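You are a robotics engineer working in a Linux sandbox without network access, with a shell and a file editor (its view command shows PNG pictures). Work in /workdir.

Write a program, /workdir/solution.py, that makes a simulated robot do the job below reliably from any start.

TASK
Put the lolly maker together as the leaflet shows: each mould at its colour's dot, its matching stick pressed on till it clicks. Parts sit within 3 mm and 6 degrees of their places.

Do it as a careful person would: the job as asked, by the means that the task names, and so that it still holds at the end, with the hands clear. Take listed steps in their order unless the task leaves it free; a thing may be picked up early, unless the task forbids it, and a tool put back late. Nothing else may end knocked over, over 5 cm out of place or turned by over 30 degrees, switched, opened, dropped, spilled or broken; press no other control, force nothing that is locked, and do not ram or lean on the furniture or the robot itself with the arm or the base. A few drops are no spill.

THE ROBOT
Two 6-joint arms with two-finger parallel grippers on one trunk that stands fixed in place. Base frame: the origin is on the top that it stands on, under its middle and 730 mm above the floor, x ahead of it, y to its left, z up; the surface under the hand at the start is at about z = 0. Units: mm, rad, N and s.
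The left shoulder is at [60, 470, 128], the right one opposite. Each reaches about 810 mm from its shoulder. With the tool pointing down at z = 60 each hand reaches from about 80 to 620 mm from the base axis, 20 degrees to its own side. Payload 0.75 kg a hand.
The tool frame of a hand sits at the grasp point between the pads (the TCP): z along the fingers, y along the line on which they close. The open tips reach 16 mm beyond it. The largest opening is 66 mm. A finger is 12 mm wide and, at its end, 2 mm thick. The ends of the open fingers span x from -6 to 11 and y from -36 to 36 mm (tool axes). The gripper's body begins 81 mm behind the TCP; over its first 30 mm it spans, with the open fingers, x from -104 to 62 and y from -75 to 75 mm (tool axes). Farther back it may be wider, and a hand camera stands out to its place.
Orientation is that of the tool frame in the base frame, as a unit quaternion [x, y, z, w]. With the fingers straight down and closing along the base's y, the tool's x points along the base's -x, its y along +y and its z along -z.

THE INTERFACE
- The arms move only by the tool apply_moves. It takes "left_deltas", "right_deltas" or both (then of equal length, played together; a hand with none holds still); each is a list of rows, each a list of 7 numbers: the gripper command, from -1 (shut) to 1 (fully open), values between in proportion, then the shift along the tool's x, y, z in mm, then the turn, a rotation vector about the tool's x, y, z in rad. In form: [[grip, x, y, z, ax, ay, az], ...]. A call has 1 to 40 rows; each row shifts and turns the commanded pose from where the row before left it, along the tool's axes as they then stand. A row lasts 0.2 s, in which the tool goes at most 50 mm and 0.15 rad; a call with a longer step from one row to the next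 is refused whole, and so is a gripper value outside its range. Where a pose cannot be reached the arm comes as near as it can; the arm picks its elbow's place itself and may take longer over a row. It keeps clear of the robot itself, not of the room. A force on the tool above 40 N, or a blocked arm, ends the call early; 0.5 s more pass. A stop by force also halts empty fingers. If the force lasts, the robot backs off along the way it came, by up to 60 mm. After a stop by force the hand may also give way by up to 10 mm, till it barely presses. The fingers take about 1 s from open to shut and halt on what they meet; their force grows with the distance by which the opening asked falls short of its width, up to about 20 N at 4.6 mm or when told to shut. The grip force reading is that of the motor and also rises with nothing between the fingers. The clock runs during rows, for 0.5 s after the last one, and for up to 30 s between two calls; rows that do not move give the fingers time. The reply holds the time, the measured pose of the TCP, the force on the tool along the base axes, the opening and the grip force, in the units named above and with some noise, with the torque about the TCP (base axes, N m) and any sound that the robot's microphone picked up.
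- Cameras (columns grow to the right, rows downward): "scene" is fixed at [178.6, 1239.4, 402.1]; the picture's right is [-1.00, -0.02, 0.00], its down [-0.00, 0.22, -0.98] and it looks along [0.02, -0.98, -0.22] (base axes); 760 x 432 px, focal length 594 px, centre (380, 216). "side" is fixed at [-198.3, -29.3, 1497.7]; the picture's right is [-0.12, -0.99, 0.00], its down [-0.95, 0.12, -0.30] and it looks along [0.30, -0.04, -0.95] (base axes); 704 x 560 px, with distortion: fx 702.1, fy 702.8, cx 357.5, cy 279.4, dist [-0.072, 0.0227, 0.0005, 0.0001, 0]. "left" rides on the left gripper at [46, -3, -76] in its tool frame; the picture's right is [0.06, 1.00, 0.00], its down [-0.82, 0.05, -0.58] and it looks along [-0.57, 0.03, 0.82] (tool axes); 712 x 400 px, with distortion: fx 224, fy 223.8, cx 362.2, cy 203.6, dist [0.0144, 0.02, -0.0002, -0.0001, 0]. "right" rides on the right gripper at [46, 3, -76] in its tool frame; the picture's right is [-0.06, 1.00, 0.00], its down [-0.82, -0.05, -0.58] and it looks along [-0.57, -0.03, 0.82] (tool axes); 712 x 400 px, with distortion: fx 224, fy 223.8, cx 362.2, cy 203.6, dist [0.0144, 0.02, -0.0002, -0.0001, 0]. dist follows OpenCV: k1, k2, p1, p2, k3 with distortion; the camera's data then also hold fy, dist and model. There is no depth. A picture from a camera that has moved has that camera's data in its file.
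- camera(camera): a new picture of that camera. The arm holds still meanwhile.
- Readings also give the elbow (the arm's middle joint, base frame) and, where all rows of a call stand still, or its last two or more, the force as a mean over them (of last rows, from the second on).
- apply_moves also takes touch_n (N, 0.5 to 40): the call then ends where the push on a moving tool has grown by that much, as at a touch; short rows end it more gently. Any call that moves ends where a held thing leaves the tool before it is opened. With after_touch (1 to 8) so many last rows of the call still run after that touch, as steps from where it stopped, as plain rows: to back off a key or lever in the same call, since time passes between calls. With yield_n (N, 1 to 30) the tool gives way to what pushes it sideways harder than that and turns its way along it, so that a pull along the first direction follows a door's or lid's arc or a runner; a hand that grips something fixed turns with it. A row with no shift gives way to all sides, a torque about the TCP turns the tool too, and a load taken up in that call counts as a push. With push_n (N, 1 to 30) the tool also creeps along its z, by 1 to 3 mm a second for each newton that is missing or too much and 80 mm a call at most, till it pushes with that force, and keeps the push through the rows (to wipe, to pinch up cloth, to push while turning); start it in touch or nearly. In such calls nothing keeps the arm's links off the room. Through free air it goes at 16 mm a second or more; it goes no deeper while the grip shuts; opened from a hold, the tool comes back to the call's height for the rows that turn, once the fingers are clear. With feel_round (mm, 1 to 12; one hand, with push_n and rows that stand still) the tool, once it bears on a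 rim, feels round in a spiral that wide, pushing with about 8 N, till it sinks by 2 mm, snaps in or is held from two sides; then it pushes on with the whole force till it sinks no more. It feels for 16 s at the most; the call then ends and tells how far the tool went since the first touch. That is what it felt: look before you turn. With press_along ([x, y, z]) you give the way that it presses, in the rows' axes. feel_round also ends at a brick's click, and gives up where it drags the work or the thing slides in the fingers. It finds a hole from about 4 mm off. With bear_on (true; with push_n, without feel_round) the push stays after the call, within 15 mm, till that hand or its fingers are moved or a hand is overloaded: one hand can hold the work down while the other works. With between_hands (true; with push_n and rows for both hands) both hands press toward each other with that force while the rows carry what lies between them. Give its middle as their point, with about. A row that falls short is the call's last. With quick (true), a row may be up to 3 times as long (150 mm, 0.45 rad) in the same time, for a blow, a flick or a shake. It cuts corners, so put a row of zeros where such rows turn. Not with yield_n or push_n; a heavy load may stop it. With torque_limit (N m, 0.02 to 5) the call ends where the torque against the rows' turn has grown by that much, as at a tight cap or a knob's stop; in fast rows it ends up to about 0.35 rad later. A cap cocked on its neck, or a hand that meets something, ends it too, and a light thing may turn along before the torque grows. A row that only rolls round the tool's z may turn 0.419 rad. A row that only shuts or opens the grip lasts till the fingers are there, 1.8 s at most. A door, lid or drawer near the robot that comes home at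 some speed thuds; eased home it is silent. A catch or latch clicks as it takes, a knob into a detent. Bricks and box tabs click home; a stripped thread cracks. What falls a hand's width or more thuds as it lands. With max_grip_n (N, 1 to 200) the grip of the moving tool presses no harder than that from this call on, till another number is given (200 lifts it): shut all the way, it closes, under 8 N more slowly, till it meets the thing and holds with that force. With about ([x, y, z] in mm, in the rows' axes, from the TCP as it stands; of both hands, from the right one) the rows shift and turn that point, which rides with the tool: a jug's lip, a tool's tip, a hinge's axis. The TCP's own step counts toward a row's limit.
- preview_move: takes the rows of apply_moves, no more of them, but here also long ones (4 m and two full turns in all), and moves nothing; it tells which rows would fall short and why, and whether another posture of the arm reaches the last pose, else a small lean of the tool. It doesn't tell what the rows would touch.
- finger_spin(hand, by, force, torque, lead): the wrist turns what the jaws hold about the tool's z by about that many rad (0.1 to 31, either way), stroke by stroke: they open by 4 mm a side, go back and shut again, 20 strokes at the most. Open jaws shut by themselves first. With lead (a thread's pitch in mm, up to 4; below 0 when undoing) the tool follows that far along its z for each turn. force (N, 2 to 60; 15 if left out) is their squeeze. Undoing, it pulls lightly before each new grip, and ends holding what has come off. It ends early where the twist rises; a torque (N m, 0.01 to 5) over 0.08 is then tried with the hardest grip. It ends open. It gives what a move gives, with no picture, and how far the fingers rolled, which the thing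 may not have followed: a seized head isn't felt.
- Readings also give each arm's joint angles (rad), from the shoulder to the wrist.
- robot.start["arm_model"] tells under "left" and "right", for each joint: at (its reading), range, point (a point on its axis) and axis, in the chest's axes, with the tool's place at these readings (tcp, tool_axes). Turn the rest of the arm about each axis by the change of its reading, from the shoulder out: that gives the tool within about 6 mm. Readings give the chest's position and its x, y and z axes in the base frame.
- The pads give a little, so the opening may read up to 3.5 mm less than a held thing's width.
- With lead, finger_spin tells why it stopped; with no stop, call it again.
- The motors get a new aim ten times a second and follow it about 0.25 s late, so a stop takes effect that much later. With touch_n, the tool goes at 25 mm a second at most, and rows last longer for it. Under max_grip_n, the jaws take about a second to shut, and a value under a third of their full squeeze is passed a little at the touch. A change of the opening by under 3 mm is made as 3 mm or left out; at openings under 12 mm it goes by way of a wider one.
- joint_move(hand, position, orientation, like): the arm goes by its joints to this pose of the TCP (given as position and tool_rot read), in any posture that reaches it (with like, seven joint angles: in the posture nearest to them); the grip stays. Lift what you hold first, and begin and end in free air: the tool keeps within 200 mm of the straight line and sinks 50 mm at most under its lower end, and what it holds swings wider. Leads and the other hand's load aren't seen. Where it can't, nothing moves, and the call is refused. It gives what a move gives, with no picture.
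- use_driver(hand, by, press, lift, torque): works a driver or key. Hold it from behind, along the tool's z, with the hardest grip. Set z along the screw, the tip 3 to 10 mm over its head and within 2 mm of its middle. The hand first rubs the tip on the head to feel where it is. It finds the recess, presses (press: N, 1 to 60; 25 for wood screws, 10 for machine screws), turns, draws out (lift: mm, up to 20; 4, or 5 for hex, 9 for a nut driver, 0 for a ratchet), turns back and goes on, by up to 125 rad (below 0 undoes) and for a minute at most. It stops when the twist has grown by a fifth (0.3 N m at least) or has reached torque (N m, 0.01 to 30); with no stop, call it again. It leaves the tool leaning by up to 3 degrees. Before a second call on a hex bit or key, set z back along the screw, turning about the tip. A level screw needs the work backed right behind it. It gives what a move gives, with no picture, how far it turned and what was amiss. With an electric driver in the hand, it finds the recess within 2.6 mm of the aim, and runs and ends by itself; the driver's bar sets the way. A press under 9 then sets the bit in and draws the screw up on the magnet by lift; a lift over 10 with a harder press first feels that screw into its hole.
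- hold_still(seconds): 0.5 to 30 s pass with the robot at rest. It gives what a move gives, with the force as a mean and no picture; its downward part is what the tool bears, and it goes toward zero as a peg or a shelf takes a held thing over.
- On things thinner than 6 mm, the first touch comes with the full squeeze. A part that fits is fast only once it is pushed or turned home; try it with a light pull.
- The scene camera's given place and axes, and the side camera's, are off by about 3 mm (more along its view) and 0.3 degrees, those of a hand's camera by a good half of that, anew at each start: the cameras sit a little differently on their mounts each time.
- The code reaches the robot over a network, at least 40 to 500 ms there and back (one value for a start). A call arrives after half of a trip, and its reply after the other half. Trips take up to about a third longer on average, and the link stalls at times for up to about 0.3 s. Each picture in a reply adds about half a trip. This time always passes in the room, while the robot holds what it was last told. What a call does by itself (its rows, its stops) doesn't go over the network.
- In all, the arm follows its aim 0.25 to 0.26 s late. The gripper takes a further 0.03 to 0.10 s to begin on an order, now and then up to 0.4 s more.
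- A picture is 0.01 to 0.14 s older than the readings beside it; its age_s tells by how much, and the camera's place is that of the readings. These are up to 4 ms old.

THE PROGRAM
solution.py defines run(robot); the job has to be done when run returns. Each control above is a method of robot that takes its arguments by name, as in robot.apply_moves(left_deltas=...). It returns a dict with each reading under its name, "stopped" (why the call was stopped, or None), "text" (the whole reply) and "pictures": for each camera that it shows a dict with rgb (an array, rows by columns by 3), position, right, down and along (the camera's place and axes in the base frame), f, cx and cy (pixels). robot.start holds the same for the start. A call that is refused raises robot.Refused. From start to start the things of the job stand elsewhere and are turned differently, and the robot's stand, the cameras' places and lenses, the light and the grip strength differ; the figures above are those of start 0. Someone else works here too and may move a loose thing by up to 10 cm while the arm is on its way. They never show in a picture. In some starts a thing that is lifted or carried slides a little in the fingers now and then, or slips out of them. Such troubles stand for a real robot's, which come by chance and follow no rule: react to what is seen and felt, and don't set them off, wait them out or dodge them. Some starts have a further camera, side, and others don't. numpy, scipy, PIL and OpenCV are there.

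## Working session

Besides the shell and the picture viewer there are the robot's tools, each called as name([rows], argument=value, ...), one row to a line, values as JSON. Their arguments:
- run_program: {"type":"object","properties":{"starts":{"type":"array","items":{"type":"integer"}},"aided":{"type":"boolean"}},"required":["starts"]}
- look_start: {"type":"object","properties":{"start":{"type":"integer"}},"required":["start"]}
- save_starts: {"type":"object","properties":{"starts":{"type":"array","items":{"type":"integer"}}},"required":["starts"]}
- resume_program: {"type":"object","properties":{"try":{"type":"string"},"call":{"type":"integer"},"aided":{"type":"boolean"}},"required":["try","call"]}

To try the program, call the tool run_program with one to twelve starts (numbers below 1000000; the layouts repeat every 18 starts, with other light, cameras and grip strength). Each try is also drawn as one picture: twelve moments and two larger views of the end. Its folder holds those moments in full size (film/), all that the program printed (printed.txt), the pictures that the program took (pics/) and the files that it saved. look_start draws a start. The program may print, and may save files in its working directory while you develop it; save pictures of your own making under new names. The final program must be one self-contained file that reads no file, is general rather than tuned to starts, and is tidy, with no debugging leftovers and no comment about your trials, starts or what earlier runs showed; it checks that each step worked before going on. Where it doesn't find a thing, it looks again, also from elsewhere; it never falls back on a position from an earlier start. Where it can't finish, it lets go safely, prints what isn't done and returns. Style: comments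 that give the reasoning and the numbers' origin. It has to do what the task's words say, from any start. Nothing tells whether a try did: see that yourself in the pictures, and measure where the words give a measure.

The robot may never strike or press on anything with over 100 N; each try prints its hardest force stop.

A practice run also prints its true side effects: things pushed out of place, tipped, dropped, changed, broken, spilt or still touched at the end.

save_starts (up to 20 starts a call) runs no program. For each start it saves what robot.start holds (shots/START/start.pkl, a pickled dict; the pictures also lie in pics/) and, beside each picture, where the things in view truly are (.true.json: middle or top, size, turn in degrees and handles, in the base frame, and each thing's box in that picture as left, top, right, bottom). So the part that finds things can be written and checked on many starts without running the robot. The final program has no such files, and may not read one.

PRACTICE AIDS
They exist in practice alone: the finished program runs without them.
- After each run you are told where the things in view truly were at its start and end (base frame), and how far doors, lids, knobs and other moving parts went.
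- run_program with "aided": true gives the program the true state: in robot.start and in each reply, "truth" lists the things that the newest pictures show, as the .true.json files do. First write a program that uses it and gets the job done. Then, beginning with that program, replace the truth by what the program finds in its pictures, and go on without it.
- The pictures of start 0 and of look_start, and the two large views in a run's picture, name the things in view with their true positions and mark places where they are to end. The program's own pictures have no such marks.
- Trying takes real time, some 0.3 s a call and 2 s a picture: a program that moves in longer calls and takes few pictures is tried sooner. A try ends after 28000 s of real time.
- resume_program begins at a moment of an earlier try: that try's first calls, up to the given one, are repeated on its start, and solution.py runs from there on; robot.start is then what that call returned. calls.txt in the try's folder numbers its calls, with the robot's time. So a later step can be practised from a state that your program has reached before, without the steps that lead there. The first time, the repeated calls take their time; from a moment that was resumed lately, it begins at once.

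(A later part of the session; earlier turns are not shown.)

View /workdir/v/side0.png

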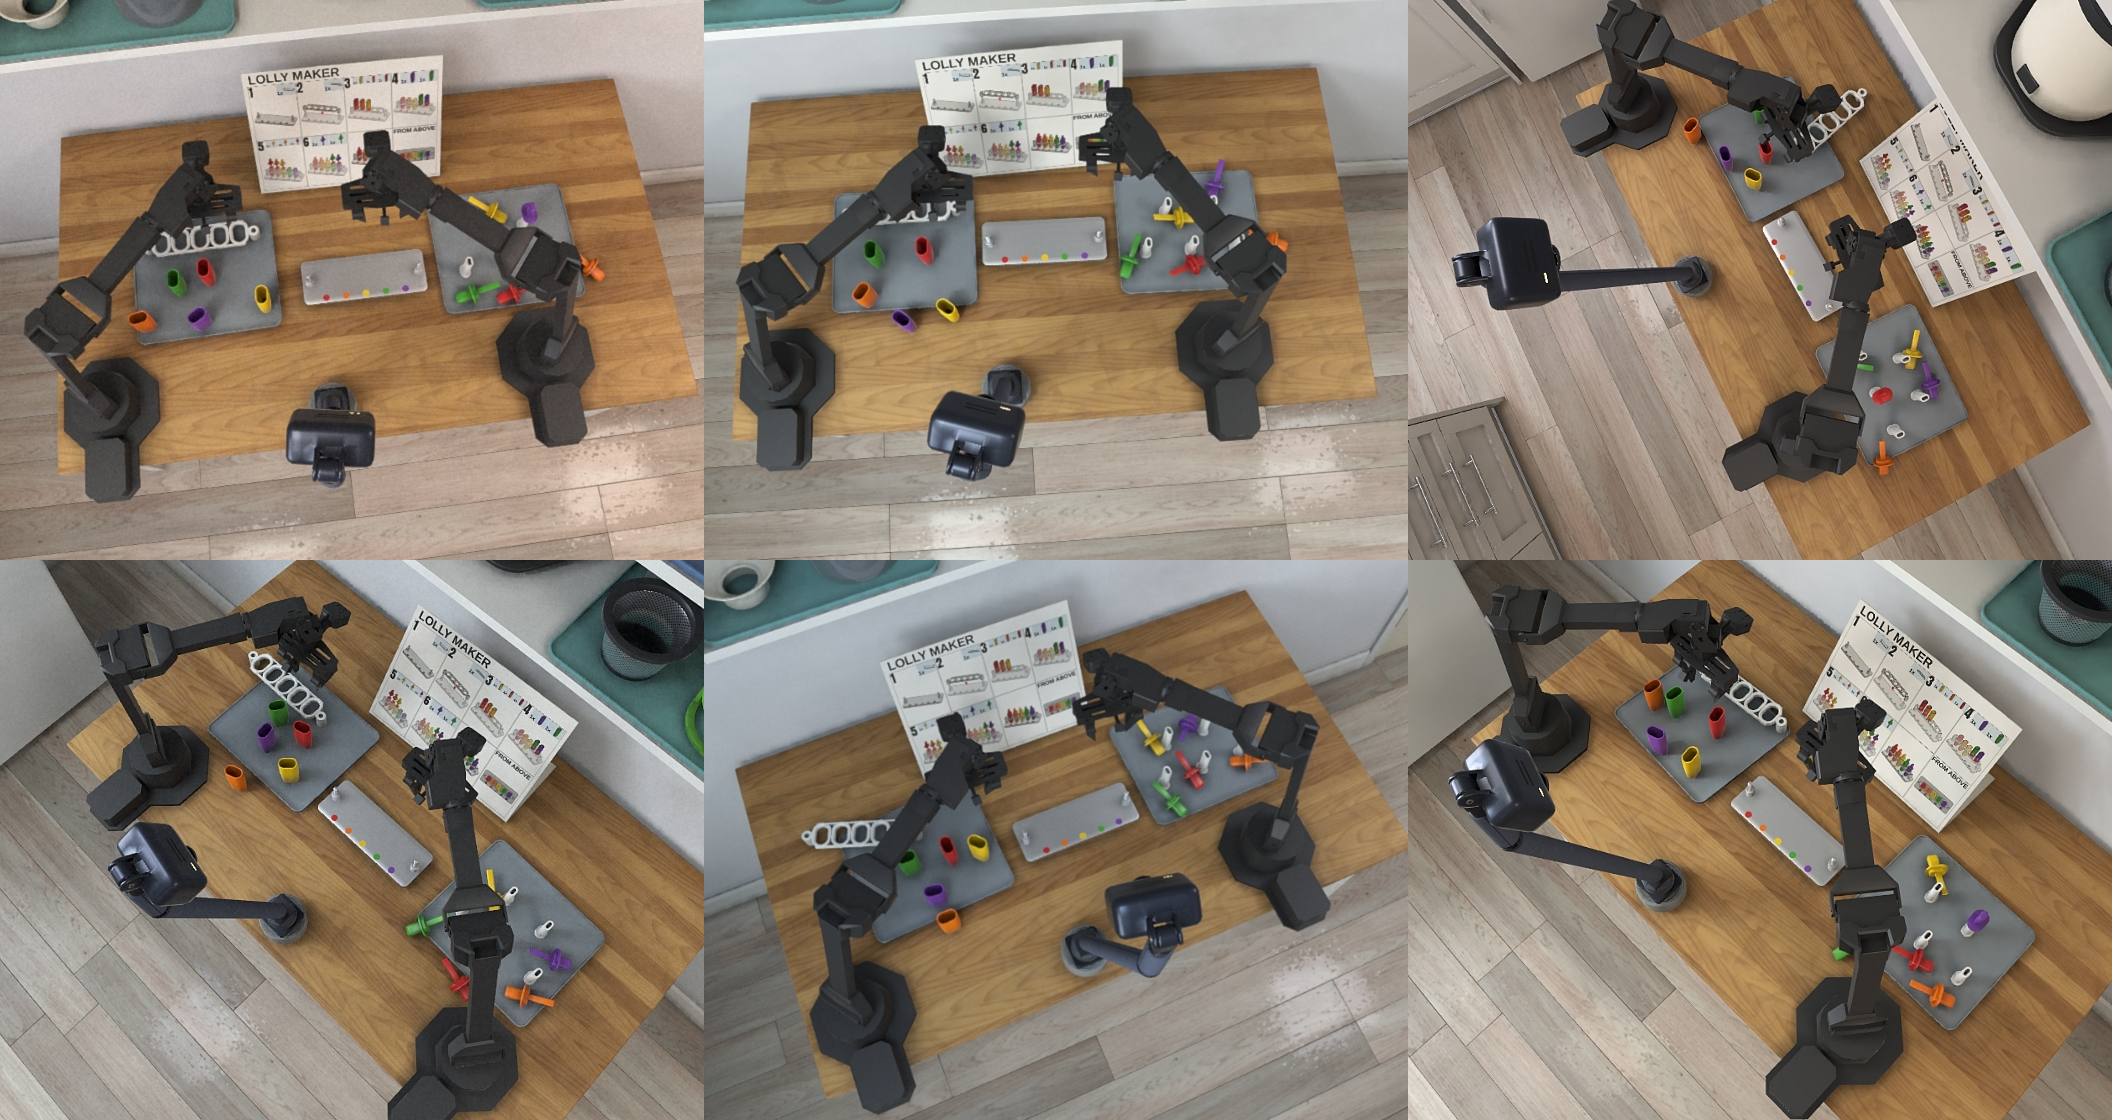

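View /workdir/v/scene0.png

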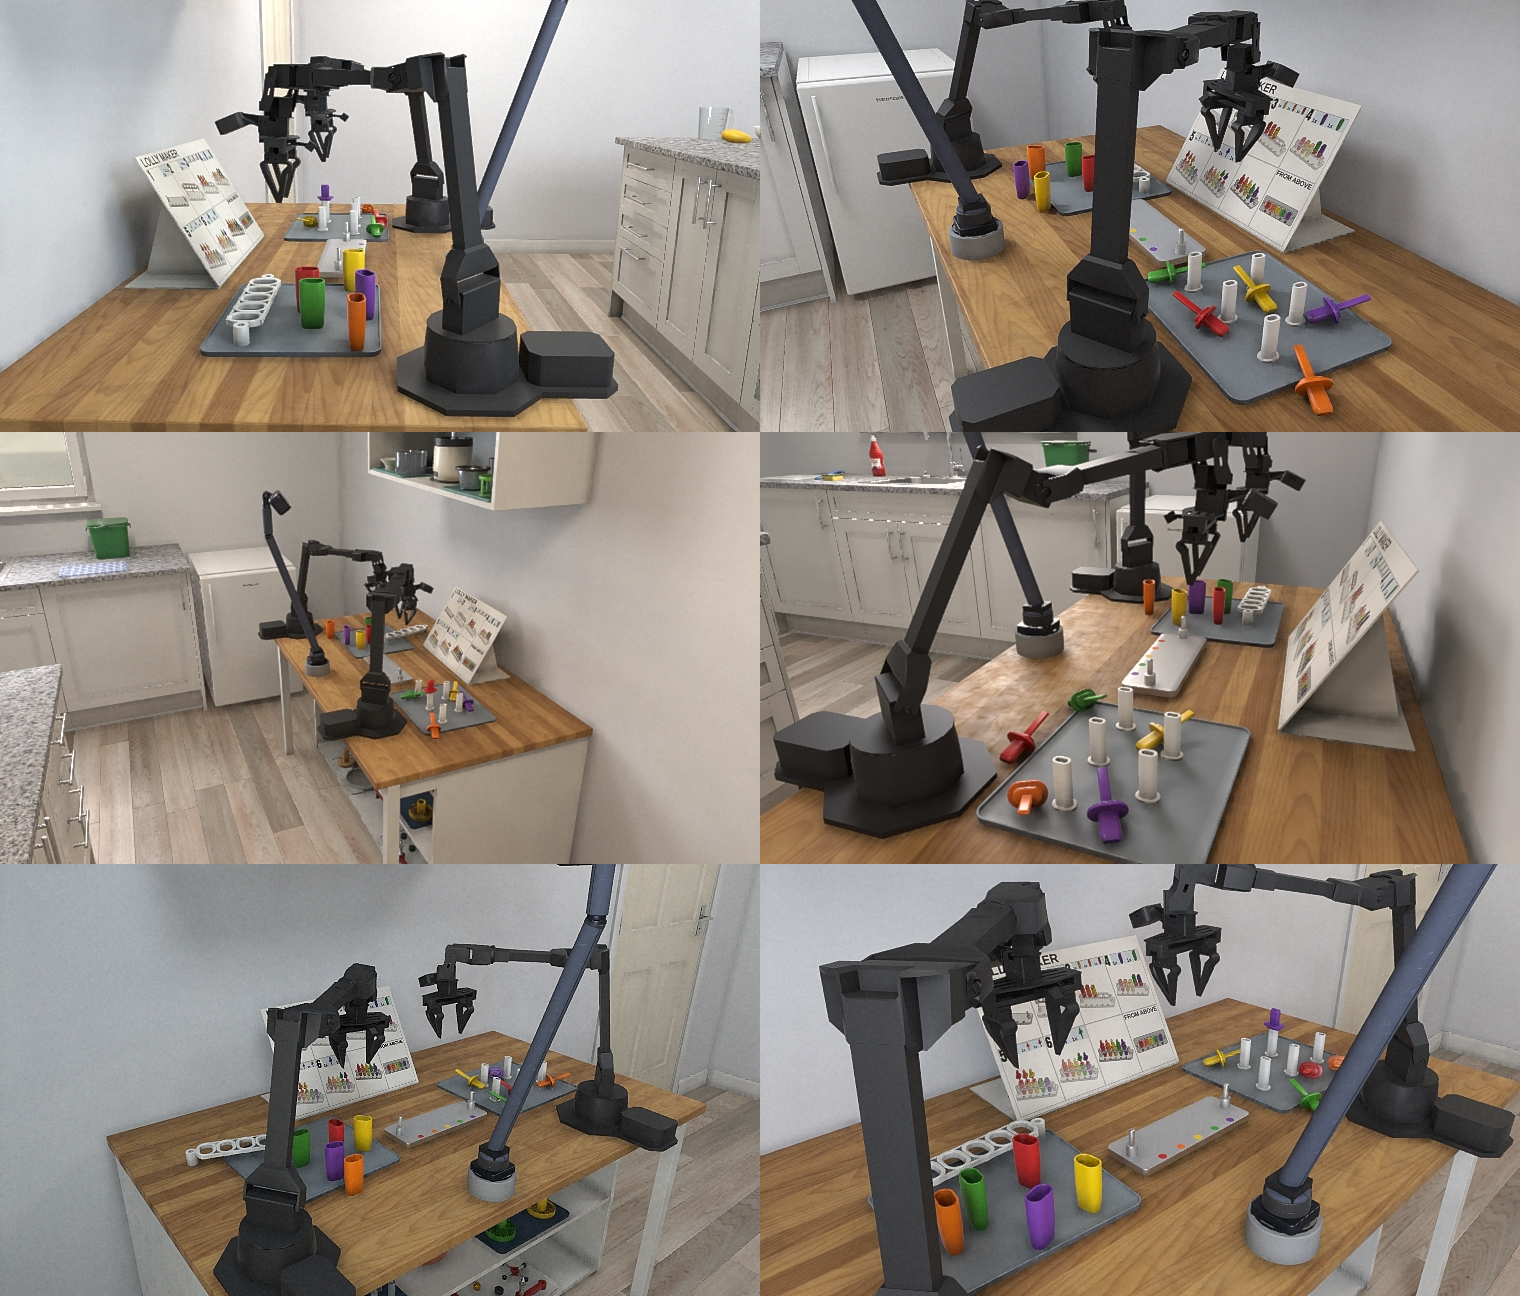

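View /workdir/v/side1.png

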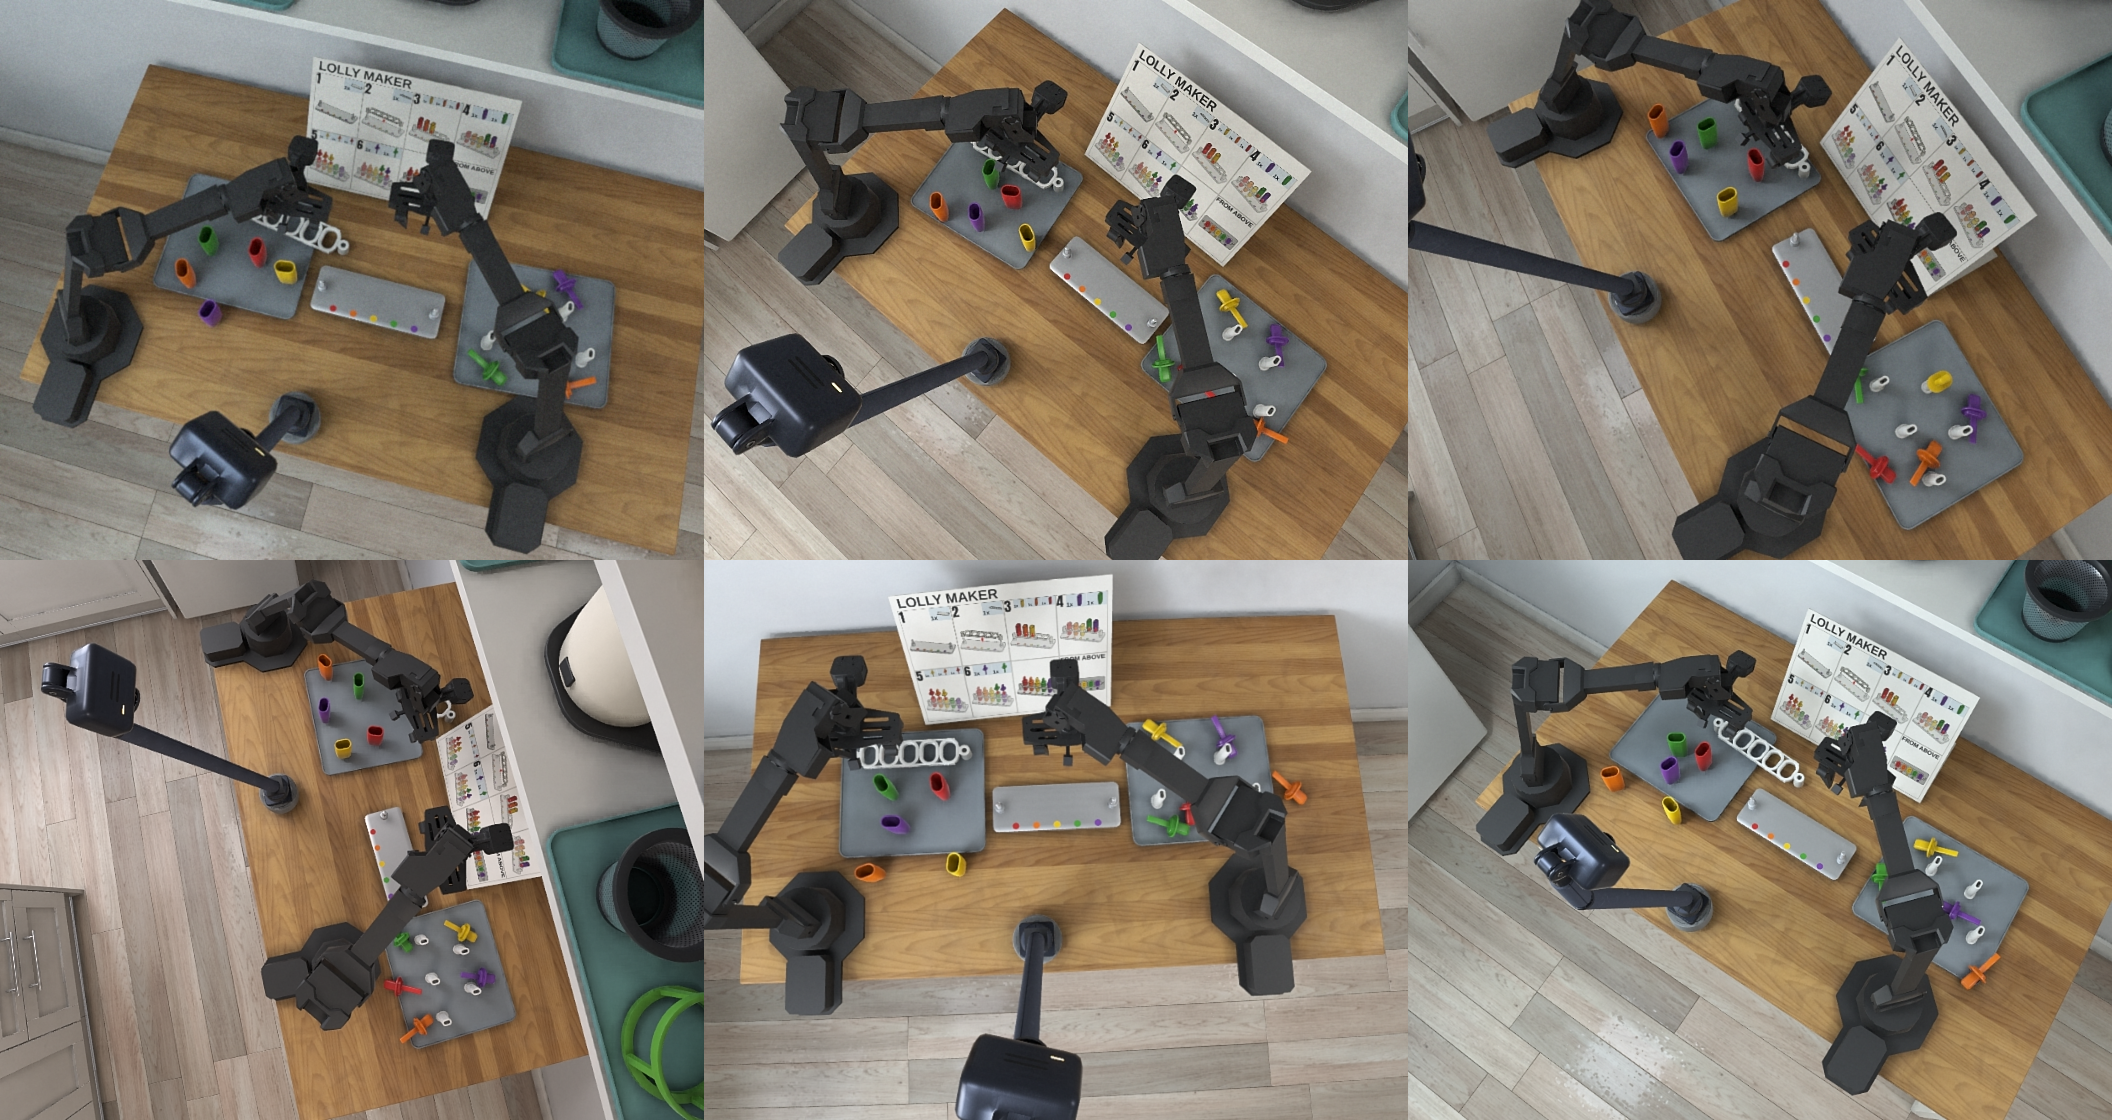

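View /workdir/v/side2.png

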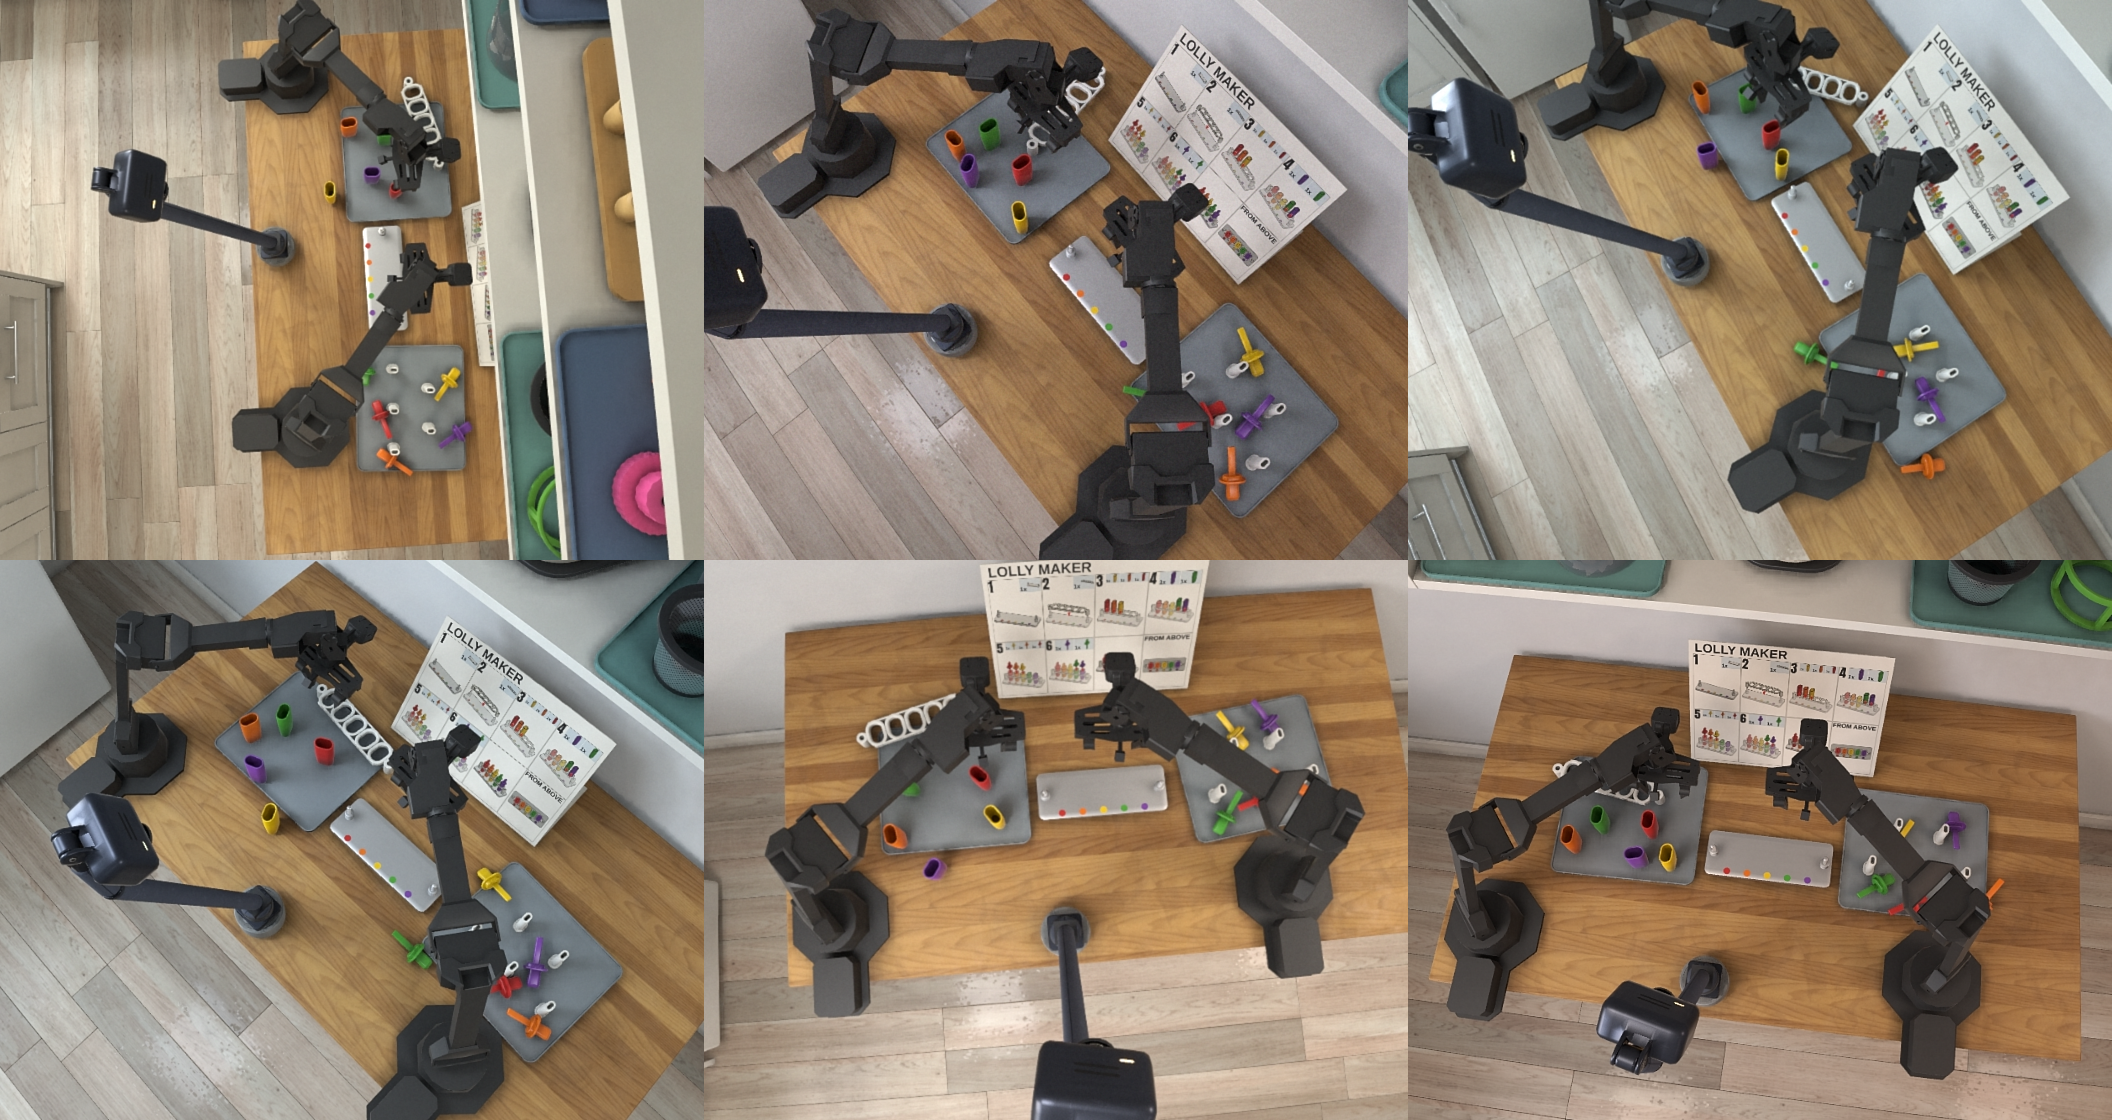

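```bash
cd /workdir && tail -n +97 v/truth.txt | sed 's/\[27.0, 43.0, 82.0\]//; s/\[33.0, 49.0, 100.0\]//; s/\[274.0, 100.0, 64.0\]//; s/\[266.0, 59.0, 32.0\]//; s/\[320.0, 280.0, [0-9.]*\]//;s/\[420.0, 193.0, 265.0\]//; s/\.0//g; s/ \[[-0-9]*, [0-9]*\] *$//' | tr -s ' ' | tr '\n' ';' | sed 's/-- /\n-- /g'
```

```text
-- 6; base [280, -100, 32] -90 0; frame [399, 122, 19] 80 1; red mould [309, 170, 46] -90 0; orange mould [226, 303, 46] -67 0; yellow mould [282, 99, 46] -172 0; green mould [308, 280, 46] -90 0; purple mould [158, 226, 41] 75 0; orange stick [204, -525, 25] 117 108; yellow stick [372, -417, 25] -106 108; green stick [200, -350, 25] -114 108; purple stick [406, -487, 24] 38 102; parts tray [334, 225, 5] -90 0; leaflet [614, -74, 133] -89 0; fittings tray [305, -439, 36] -86 0;
-- 7; base [294, -102, 32] -91 0; frame [397, 261, 21] -83 0; red mould [313, 194, 46] -149 0; orange mould [192, 305, 46] -48 0; yellow mould [262, 104, 46] -25 0; green mould [326, 268, 46] -67 0; purple mould [227, 223, 46] -47 0; red stick [252, -373, 25] 79 108; orange stick [260, -540, 25] 101 108; yellow stick [429, -341, 25] 63 108; green stick [245, -286, 25] -131 108; purple stick [426, -465, 25] 34 108; parts tray [318, 251, 5] -83 0; leaflet [607, -65, 133] -93 0; fittings tray [337, -418, 36] -91 0;
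-- 8; base [342, -173, 32] -92 0; frame [430, 204, 21] 98 0; red mould [353, 132, 46] 0 0; orange mould [218, 332, 46] 121 0; yellow mould [260, 83, 46] -86 0; green mould [299, 251, 46] -86 0; purple mould [218, 229, 46] 128 0; red stick [255, -510, 26] -49 109; orange stick [338, -557, 25] 21 108; yellow stick [429, -440, 68] -92 0; green stick [310, -356, 22] 66 91; purple stick [465, -534, 25] 46 108; parts tray [327, 198, 5] -86 0; leaflet [615, -74, 133] -89 0; fittings tray [383, -489, 36] -92 0;
-- 9; base [265, -240, 32] -87 0; frame [430, 212, 19] -53 1; red mould [283, 91, 46] 70 0; orange mould [195, 315, 46] 31 0; yellow mould [193, 74, 46] -91 0; green mould [271, 241, 46] 169 0; purple mould [167, 192, 46] -21 0; red stick [206, -559, 26] 159 117; orange stick [217, -666, 25] 19 108; yellow stick [383, -454, 25] -40 108; green stick [225, -432, 25] -63 108; purple stick [398, -577, 25] -22 108; parts tray [269, 183, 5] -91 0; leaflet [537, -151, 133] -93 0; fittings tray [329, -553, 36] -87 0;
-- 10; base [280, -50, 32] -90 0; frame [410, 265, 21] -90 0; red mould [326, 193, 46] -81 0; orange mould [149, 341, 41] 19 0; yellow mould [158, 161, 41] -98 0; green mould [330, 309, 46] 118 0; purple mould [248, 287, 46] -2 0; red stick [276, -338, 25] -175 108; orange stick [301, -561, 20] -128 108; yellow stick [430, -292, 24] 46 103; green stick [229, -287, 25] -105 108; purple stick [421, -426, 25] -151 108; parts tray [330, 265, 5] -90 0; leaflet [594, 33, 133] -87 0; fittings tray [331, -369, 36] -89 0;
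-- 11; base [280, -100, 32] -90 0; frame [404, 87, 19] -93 1; red mould [311, 178, 46] -90 0; orange mould [148, 323, 41] 48 0; yellow mould [159, 160, 41] 162 0; green mould [302, 247, 46] 34 0; purple mould [238, 222, 46] -107 0; red stick [230, -420, 25] 41 108; orange stick [230, -603, 25] 134 103; yellow stick [420, -388, 25] 100 108; green stick [282, -326, 24] 29 104; purple stick [315, -503, 25] 90 108; parts tray [336, 233, 5] -90 0; leaflet [603, -91, 133] -89 0; fittings tray [333, -454, 36] -89 0;
-- 12; base [280, -100, 32] -90 0; frame [411, 310, 19] -75 1; red mould [325, 126, 46] 125 0; orange mould [211, 300, 46] -82 0; yellow mould [152, 129, 41] -3 0; green mould [305, 270, 46] -90 0; purple mould [262, 166, 46] 87 0; red stick [249, -461, 25] 108 108; orange stick [274, -571, 22] 143 93; yellow stick [419, -383, 25] 47 108; green stick [218, -325, 25] -102 108; purple stick [430, -513, 24] 28 103; parts tray [330, 215, 5] -90 0; leaflet [600, -130, 133] -88 0; fittings tray [323, -438, 36] -93 0;
-- 13; base [283, -149, 32] -91 0; frame [494, 234, 19] 12 1; red mould [318, 167, 46] -90 0; orange mould [245, 300, 46] -178 0; yellow mould [247, 87, 46] 151 0; green mould [317, 277, 46] -90 0; purple mould [233, 236, 46] -55 0; red stick [264, -436, 22] -16 92; orange stick [237, -548, 25] -127 108; yellow stick [421, -407, 25] -105 108; green stick [213, -339, 25] -50 108; purple stick [343, -503, 25] -170 108; parts tray [343, 222, 5] -90 0; leaflet [610, -89, 133] -92 0; fittings tray [330, -465, 36] -91 0;
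-- 14; base [280, -100, 32] -90 0; frame [469, 243, 19] -48 1; red mould [305, 160, 46] -90 0; orange mould [213, 325, 46] 4 0; yellow mould [288, 84, 46] 144 0; green mould [305, 270, 46] -90 0; purple mould [157, 187, 41] 78 0; red stick [209, -437, 24] -137 103; orange stick [215, -610, 20] -25 108; yellow stick [327, -401, 25] 159 108; green stick [142, -314, 20] 120 108; purple stick [300, -507, 25] 82 108; parts tray [330, 215, 5] -90 0; leaflet [595, -100, 133] -90 0; fittings tray [309, -431, 36] -89 0;
-- 15; base [280, -100, 32] -90 0; frame [440, 163, 19] -97 1; red mould [340, 157, 46] -152 0; orange mould [267, 315, 46] -105 0; yellow mould [150, 125, 41] -63 0; green mould [333, 276, 46] -63 0; purple mould [206, 232, 46] 21 0; red stick [226, -448, 25] -29 108; orange stick [213, -534, 25] -73 108; yellow stick [379, -304, 26] 75 117; green stick [162, -272, 20] -86 108; purple stick [316, -469, 25] -145 108; parts tray [330, 215, 5] -90 0; leaflet [604, -96, 133] -89 0; fittings tray [308, -443, 36] -95 0;
-- 16; base [285, -103, 32] -90 0; frame [475, 285, 16] 104 0; red mould [327, 148, 46] 135 0; orange mould [220, 331, 46] -80 0; yellow mould [242, 124, 46] -54 0; green mould [324, 304, 46] 174 0; purple mould [146, 253, 41] -124 0; red stick [237, -428, 25] -71 108; orange stick [273, -509, 22] -126 93; yellow stick [396, -396, 25] -141 108; green stick [217, -365, 25] 147 108; purple stick [418, -475, 25] -140 108; parts tray [330, 215, 5] -90 0; leaflet [609, -109, 133] -91 0; fittings tray [316, -437, 36] -82 0;
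-- 17; base [280, -100, 32] -90 0; frame [409, 282, 19] -99 1; red mould [314, 164, 46] -89 0; orange mould [260, 328, 46] -89 0; yellow mould [245, 113, 46] 87 0; green mould [311, 274, 46] -89 0; purple mould [237, 180, 46] -163 0; red stick [212, -405, 25] -56 108; orange stick [246, -574, 27] 99 110; yellow stick [355, -379, 25] 151 108; green stick [243, -335, 25] -52 108; purple stick [391, -501, 25] 2 108; parts tray [338, 220, 5] -89 0; leaflet [596, -101, 133] -89 0; fittings tray [331, -419, 36] -90 0;
```

```bash
mkdir -p /workdir/dev && cd /workdir && cat > dev/explib.py <<'EOF'
import numpy as np, pickle, time
from scipy.spatial.transform import Rotation as Rot
DOWN=np.array([[-1,0,0],[0,1,0],[0,0,-1.]])
def Rz(a): return Rot.from_euler('z',a,degrees=True).as_matrix()
def Ry(a): return Rot.from_euler('y',a,degrees=True).as_matrix()
def Rx(a): return Rot.from_euler('x',a,degrees=True).as_matrix()
def ori(yaw=0,pitch=0,roll=0):
    # pitch>0: fingers swing forward (away from camera side)
    return Rz(yaw)@Ry(-pitch)@Rx(roll)@DOWN
LOG=[]
class Arm:
    def __init__(s,robot,h):
        s.r=robot; s.h=h; s.last=robot.start
        s.p=np.array(robot.start[h+'_position'],float); s.R=Rot.from_quat(robot.start[h+'_tool_rot']).as_matrix(); s.g=1.0
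    def meas(s):
        return np.array(s.last[s.h+'_position'],float),Rot.from_quat(s.last[s.h+'_tool_rot']).as_matrix()
    def rows(s,p,R,step=30,astep=0.12):
        p=np.array(p,float)
        rv=Rot.from_matrix(s.R.T@R).as_rotvec()
        n=int(max(1,np.ceil(np.linalg.norm(p-s.p)/step),np.ceil(np.linalg.norm(rv)/astep)))
        rows=[];Rc=s.R
        for i in range(n):
            rows.append([s.g,*(Rc.T@(p-s.p)/n),*(rv/n)]); Rc=Rc@Rot.from_rotvec(rv/n).as_matrix()
        return [[float(x) for x in r] for r in rows]
    def go(s,p,R=None,step=30,astep=0.12,still=1,**kw):
        if R is None: R=s.R
        rows=s.rows(p,R,step,astep)+[[s.g,0,0,0,0,0,0]]*still
        for i in range(0,len(rows),40):
            s.last=s.r.apply_moves(**{s.h+'_deltas':rows[i:i+40]},**kw)
        s.p=np.array(p,float); s.R=R
        mp,mR=s.meas()
        print(s.h,'t',s.last['time'],'cmd',s.p.round(1),'err',(mp-s.p).round(1),np.degrees(Rot.from_matrix(mR@R.T).as_rotvec()).round(1),'F',s.last[s.h+'_ft_force'],s.last['stopped'],list(s.last.get('pictures',{})))
        return s.last
    def grip(s,g,**kw):
        s.g=g
        s.last=s.r.apply_moves(**{s.h+'_deltas':[[g,0,0,0,0,0,0]]},**kw)
        print(s.h,'grip',g,s.last[s.h+'_opening'],s.last[s.h+'_grasp_force'],s.last['time'])
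        return s.last
    def look(s,tag='',cam=None):
        r=s.r.camera(camera=cam or s.h)
        LOG.append(dict(tag=tag,hand=s.h,cam=cam or s.h,reply=r,last=s.last,cmd=(s.p.copy(),s.R.copy())))
        return r
def save():
    pickle.dump(LOG,open('log.pkl','wb'))
EOF
cat > dev/e1.py <<'EOF'
def run(robot):
    R=Arm(robot,'right'); L=Arm(robot,'left')
    LOG.append(dict(tag='start',reply=robot.start))
    r=R.go([330,-138,250],ori()); print(r['text']); print(r.keys())
    r=R.look('a'); print(r['text']); print(r.keys()); print(r.get('truth'))
    for y,z,x in [(0,260,500),(-170,260,500),(-170,170,440),(0,170,440)]:
        if y==0 and z==260: L.go([330,330,250],ori())
        R.go([x,y,z],ori(0,45)); R.look('leaf')
    R.go([330,-100,200],ori(0,-20)); R.look('base')
    R.go([300,-100,130],ori(0,-20)); R.look('base')
    R.go([260,-100,110],ori(0,0)); R.look('base')
    R.go([300,-200,200],ori(0,0))
    R.go([350,-420,260],ori(0,-20)); R.look('sticks')
    R.go([400,-400,110],ori(0,0)); R.look('sticks')
    R.go([350,-400,160],ori(0,0)); R.look('sticks')
    L.go([350,260,260],ori(0,-20)); L.look('moulds')
    L.go([420,254,120],ori(0,0)); L.look('frame')
    L.go([320,254,160],ori(0,0)); L.look('mould')
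    save()
EOF
cat dev/explib.py dev/e1.py > solution.py
```

```text
(no output)
```

run_program(starts=[0], aided=true)

```text
start 0: the program ran to its end; ended at 33 s after 30 calls; force stops 0; side effects: none; picture: runs/002_start0/film.png
truly, at the start (base frame, mm): lolly maker base middle [280.0, -100.0, 32.0], turned -90.0 degrees; lolly frame middle [408.0, 254.0, 21.0], turned -89.0 degrees; red lolly mould middle [318.0, 241.0, 46.0], turned -90.0 degrees; orange lolly mould middle [224.0, 384.0, 46.0], turned -171.0 degrees; yellow lolly mould middle [243.0, 122.0, 46.0], turned 89.0 degrees; green lolly mould middle [302.0, 307.0, 46.0], turned -89.0 degrees; purple lolly mould middle [215.0, 261.0, 46.0], turned 34.0 degrees; red lolly stick middle [203.0, -434.0, 25.0], turned 104.0 degrees; orange lolly stick middle [247.0, -600.0, 20.0], turned -134.0 degrees; yellow lolly stick middle [403.0, -400.0, 25.0], turned -121.0 degrees; green lolly stick middle [212.0, -344.0, 25.0], turned 99.0 degrees; purple lolly stick middle [360.0, -477.0, 68.0], turned -89.0 degrees; lolly maker parts tray middle [328.0, 252.0, 5.0], turned -89.0 degrees; lolly maker leaflet middle [608.0, -100.0, 133.0], turned -91.0 degrees; lolly maker fittings tray middle [315.0, -427.0, 36.0], turned -89.0 degrees
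truly, at the end (base frame, mm): lolly maker base middle [280.0, -100.0, 32.0], turned -90.0 degrees; lolly frame middle [408.0, 254.0, 21.0], turned -89.0 degrees; red lolly mould middle [318.0, 241.0, 46.0], turned -90.0 degrees; orange lolly mould middle [224.0, 384.0, 46.0], turned -171.0 degrees; yellow lolly mould middle [243.0, 122.0, 46.0], turned 89.0 degrees; green lolly mould middle [302.0, 307.0, 46.0], turned -89.0 degrees; purple lolly mould middle [215.0, 261.0, 46.0], turned 34.0 degrees; red lolly stick middle [203.0, -434.0, 25.0], turned 104.0 degrees; orange lolly stick middle [247.0, -600.0, 20.0], turned -134.0 degrees; yellow lolly stick middle [403.0, -400.0, 25.0], turned -121.0 degrees; green lolly stick middle [212.0, -344.0, 25.0], turned 99.0 degrees; purple lolly stick middle [360.0, -477.0, 68.0], turned -89.0 degrees; lolly maker parts tray middle [328.0, 252.0, 5.0], turned -89.0 degrees; lolly maker fittings tray middle [315.0, -427.0, 36.0], turned -89.0 degrees; lolly maker leaflet middle [608.0, -100.0, 133.0], turned -91.0 degrees
0, 49.0, 100.0], 'yaw': -134.0, 'tilt': 108, 'foot_top_z': [-11.0, 52.0]}, {'name': 'yellow lolly stick', 'centre': [403.0, -400.0, 25.0], 'size': [33.0, 49.0, 100.0], 'yaw': -121.0, 'tilt': 108, 'foot_top_z': [-6.0, 57.0]}, {'name': 'green lolly stick', 'centre': [212.0, -344.0, 25.0], 'size': [33.0, 49.0, 100.0], 'yaw': 99.0, 'tilt': 108, 'foot_top_z': [-6.0, 57.0]}, {'name': 'purple lolly stick', 'centre': [360.0, -477.0, 68.0], 'size': [33.0, 49.0, 100.0], 'yaw': -89.0, 'tilt': 0, 'foot_top_z': [18.0, 118.0]}, {'name': 'lolly maker parts tray', 'centre': [328.0, 252.0, 5.0], 'size': [320.0, 280.0, 9.0], 'yaw': -89.0, 'tilt': 0, 'foot_top_z': [0.0, 9.0]}, {'name': 'lolly maker leaflet', 'centre': [608.0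, -100.0, 133.0], 'size': [420.0, 193.0, 265.0], 'yaw': -91.0, 'tilt': 0, 'foot_top_z': [0.0, 265.0]}, {'name': 'lolly maker fittings tray', 'centre': [315.0, -427.0, 36.0], 'size': [320.0, 280.0, 71.0], 'yaw': -89.0, 'tilt': 0, 'foot_top_z': [0.0, 71.0]}]
left t 3.2 cmd [330. 330. 250.] err [ 3.6 -2.5 -1.7] [0.1 0.6 0.1] F [13.2, -7.2, 6.1] None []
right t 5.2 cmd [500.   0. 260.] err [-30.4 -23.4  -0.5] [0.3 7.8 0.2] F [-5.8, -9.8, -3.0] None []
right t 7.7 cmd [ 500. -170.  260.] err [-27.3 -18.7 -13.9] [-0.8  8.5 -0.1] F [13.3, 15.0, 5.5] None []
right t 9.7 cmd [ 440. -170.  170.] err [-39.  -22.5  -1.6] [-0.9  8.3 -0.2] F [9.5, 11.9, 0.6] None []
right t 12.0 cmd [440.   0. 170.] err [-41.3 -27.    9.4] [0.  7.2 0. ] F [-7.6, -17.4, -4.8] None []
right t 15.1 cmd [ 330. -100.  200.] err [-33.8 -22.1   8.5] [-1.   7.9 -0.2] F [15.0, 17.1, 4.6] None []
right t 16.9 cmd [ 300. -100.  130.] err [-42.7 -23.6  16.7] [-1.1  8.1 -0.3] F [13.2, 14.2, 1.9] None []
right t 18.6 cmd [ 260. -100.  110.] err [-43.4 -23.   23.6] [-0.6  7.8  0. ] F [9.0, 14.5, 0.9] None []
right t 20.7 cmd [ 300. -200.  200.] err [-37.1 -25.5  17.1] [-0.8  8.5  0. ] F [1.1, 2.6, -6.4] None []
right t 23.1 cmd [ 350. -420.  260.] err [-30.2 -24.1  16.9] [0.8 7.2 0.1] F [-13.3, -0.2, -9.2] None []
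right t 25.4 cmd [ 400. -400.  110.] err [-45.7 -24.2  10.1] [0.8 7.9 0.1] F [9.1, 0.9, 2.5] None []
right t 27.1 cmd [ 350. -400.  160.] err [-40.1 -24.1  14.2] [0.7 8.3 0.1] F [11.3, 0.5, 1.0] None []
left t 28.9 cmd [350. 260. 260.] err [0.6 2.4 1.9] [-0.2 -0.7  0.2] F [-13.9, 9.2, -10.6] None []
left t 31.2 cmd [420. 254. 120.] err [ 1.8 -1.6  6.5] [-0.5 -0.6  0.1] F [2.1, -0.7, 5.7] None []
left t 33.1 cmd [320. 254. 160.] err [ 3.9 -1.8 -3.2] [0.3 0.3 0.1] F [12.2, -9.9, 0.7] None []
```

```bash
cd /workdir && ls -R runs/002_start0 | head -80; cut -c1-400 runs/002_start0/printed.txt | head -70; cat runs/002_start0/calls.txt | cut -c1-200 | head
```

```text
runs/002_start0:
calls.txt
film
film.png
log.pkl
pics
printed.txt
solution.py

runs/002_start0/film:
00_0s.png
01_5s.png
02_5s.png
03_12s.png
04_12s.png
05_17s.png
06_17s.png
07_23s.png
08_23s.png
09_29s.png
10_29s.png
11_33s.png

runs/002_start0/pics:
000_left.json
000_left.png
000_right.json
000_right.png
000_scene.json
000_scene.png
000_side.json
000_side.png
002_right.json
002_right.png
006_right.json
006_right.png
008_right.json
008_right.png
010_right.json
010_right.png
013_right.json
013_right.png
015_right.json
015_right.png
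017_right.json
017_right.png
020_right.json
020_right.png
024_right.json
024_right.png
026_right.json
026_right.png
028_right.json
028_right.png
031_left.json
031_left.png
033_left.json
033_left.png
035_left.json
035_left.png
right t 1.1 cmd [ 330. -138.  250.] err [-1.5 -0.6 -2.1] [-0.3  0.3  0.1] F [-3.7, -2.9, -3.6] None []
time: 1.1
left_position: [366.3, 202.1, 216.5]
left_tool_rot: [0.0, 1.0, 0.003, -0.005]
left_ft_force: [3.1, -4.0, 3.7]
left_wrist_torque: [0.28, 0.21, 0.03]
left_opening: 66.0
left_grasp_force: 0.0
left_joint angles: [0.717, 0.169, 0.0, 1.393, 0.0, 1.592, 0.717]
left_elbow: [142.1, 398.2, 414.0]
right_position: [328.5, -138.6, 247.9]
right_tool_rot: [-0.001, 1.0, -0.003, -0.003]
right_ft_force: [-3.7, -2.9, -3.6]
right_wrist_torque: [-0.25, 0.13, -0.05]
right_opening: 66.0
right_grasp_force: 0.0
right_joint angles: [0.89, 0.248, 0.0, 1.178, 0.0, 1.723, 0.888]
right_elbow: [143.0, -368.1, 404.0]
right joints allow a turn about the tool's z of: [2.094, -3.84]
chest position: [-0.2, 0.1, 127.9]
chest axes: [[1.0, 0.0, 0.0], [0.0, 1.0, 0.0], [0.0, 0.0, 1.0]]
dict_keys(['stopped', 'text', 'time', 'left_position', 'left_tool_rot', 'left_ft_force', 'left_wrist_torque', 'left_opening', 'left_grasp_force', 'left_joint angles', 'left_elbow', 'right_position', 'right_tool_rot', 'right_ft_force', 'right_wrist_torque', 'right_opening', 'right_grasp_force', 'right_joint angles', 'right_elbow', "right joints allow a turn about the tool's z of", 'chest position',
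taken
dict_keys(['stopped', 'text', 'taken', 'truth', 'pictures'])
[{'name': 'lolly maker base', 'centre': [280.0, -100.0, 32.0], 'size': [274.0, 100.0, 64.0], 'yaw': -90.0, 'tilt': 0, 'foot_top_z': [0.0, 64.0]}, {'name': 'lolly frame', 'centre': [408.0, 254.0, 21.0], 'size': [266.0, 59.0, 32.0], 'yaw': -89.0, 'tilt': 0, 'foot_top_z': [5.0, 37.0]}, {'name': 'red lolly mould', 'centre': [318.0, 241.0, 46.0], 'size': [27.0, 43.0, 82.0], 'yaw': -90.0, 'tilt': 0, 'fo
left t 3.2 cmd [330. 330. 250.] err [ 3.6 -2.5 -1.7] [0.1 0.6 0.1] F [13.2, -7.2, 6.1] None []
right t 5.2 cmd [500.   0. 260.] err [-30.4 -23.4  -0.5] [0.3 7.8 0.2] F [-5.8, -9.8, -3.0] None []
right t 7.7 cmd [ 500. -170.  260.] err [-27.3 -18.7 -13.9] [-0.8  8.5 -0.1] F [13.3, 15.0, 5.5] None []
right t 9.7 cmd [ 440. -170.  170.] err [-39.  -22.5  -1.6] [-0.9  8.3 -0.2] F [9.5, 11.9, 0.6] None []
right t 12.0 cmd [440.   0. 170.] err [-41.3 -27.    9.4] [0.  7.2 0. ] F [-7.6, -17.4, -4.8] None []
right t 15.1 cmd [ 330. -100.  200.] err [-33.8 -22.1   8.5] [-1.   7.9 -0.2] F [15.0, 17.1, 4.6] None []
right t 16.9 cmd [ 300. -100.  130.] err [-42.7 -23.6  16.7] [-1.1  8.1 -0.3] F [13.2, 14.2, 1.9] None []
right t 18.6 cmd [ 260. -100.  110.] err [-43.4 -23.   23.6] [-0.6  7.8  0. ] F [9.0, 14.5, 0.9] None []
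right t 20.7 cmd [ 300. -200.  200.] err [-37.1 -25.5  17.1] [-0.8  8.5  0. ] F [1.1, 2.6, -6.4] None []
right t 23.1 cmd [ 350. -420.  260.] err [-30.2 -24.1  16.9] [0.8 7.2 0.1] F [-13.3, -0.2, -9.2] None []
right t 25.4 cmd [ 400. -400.  110.] err [-45.7 -24.2  10.1] [0.8 7.9 0.1] F [9.1, 0.9, 2.5] None []
right t 27.1 cmd [ 350. -400.  160.] err [-40.1 -24.1  14.2] [0.7 8.3 0.1] F [11.3, 0.5, 1.0] None []
left t 28.9 cmd [350. 260. 260.] err [0.6 2.4 1.9] [-0.2 -0.7  0.2] F [-13.9, 9.2, -10.6] None []
left t 31.2 cmd [420. 254. 120.] err [ 1.8 -1.6  6.5] [-0.5 -0.6  0.1] F [2.1, -0.7, 5.7] None []
left t 33.1 cmd [320. 254. 160.] err [ 3.9 -1.8 -3.2] [0.3 0.3 0.1] F [12.2, -9.9, 0.7] None []
1 1.1 s apply_moves
2 1.2 s camera
3 3.2 s apply_moves
4 5.2 s apply_moves
5 5.4 s camera
6 7.7 s apply_moves
7 7.9 s camera
8 9.7 s apply_moves
9 9.8 s camera
10 12.0 s apply_moves
```

```bash
cd /workdir && cat > dev/mont.py <<'EOF'
import sys,cv2,numpy as np
# usage: mont.py out cols scale rot180 files...
out=sys.argv[1]; cols=int(sys.argv[2]); sc=float(sys.argv[3]); rot=int(sys.argv[4])
ims=[]
for f in sys.argv[5:]:
    im=cv2.imread(f)
    if rot: im=im[::-1,::-1].copy()
    im=cv2.resize(im,None,fx=sc,fy=sc,interpolation=cv2.INTER_CUBIC if sc>1 else cv2.INTER_AREA)
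    cv2.putText(im,f.split('/')[-1],(5,15),0,0.5,(0,255,255),1)
    ims.append(im)
H=max(i.shape[0] for i in ims);W=max(i.shape[1] for i in ims)
ims=[np.pad(i,((0,H-i.shape[0]),(0,W-i.shape[1]),(0,0))) for i in ims]
while len(ims)%cols: ims.append(np.zeros_like(ims[0]))
cv2.imwrite(out,np.vstack([np.hstack(ims[i:i+cols]) for i in range(0,len(ims),cols)]))
EOF
P=runs/002_start0/pics; python3 dev/mont.py v/a.png 2 1.4 1 $P/006_right.png $P/008_right.png $P/010_right.png $P/013_right.png;  python3 dev/mont.py v/b.png 2 1.2 0 $P/015_right.png $P/017_right.png $P/020_right.png $P/024_right.png $P/026_right.png $P/031_left.png $P/033_left.png $P/035_left.png
```

```text
(no output)
```

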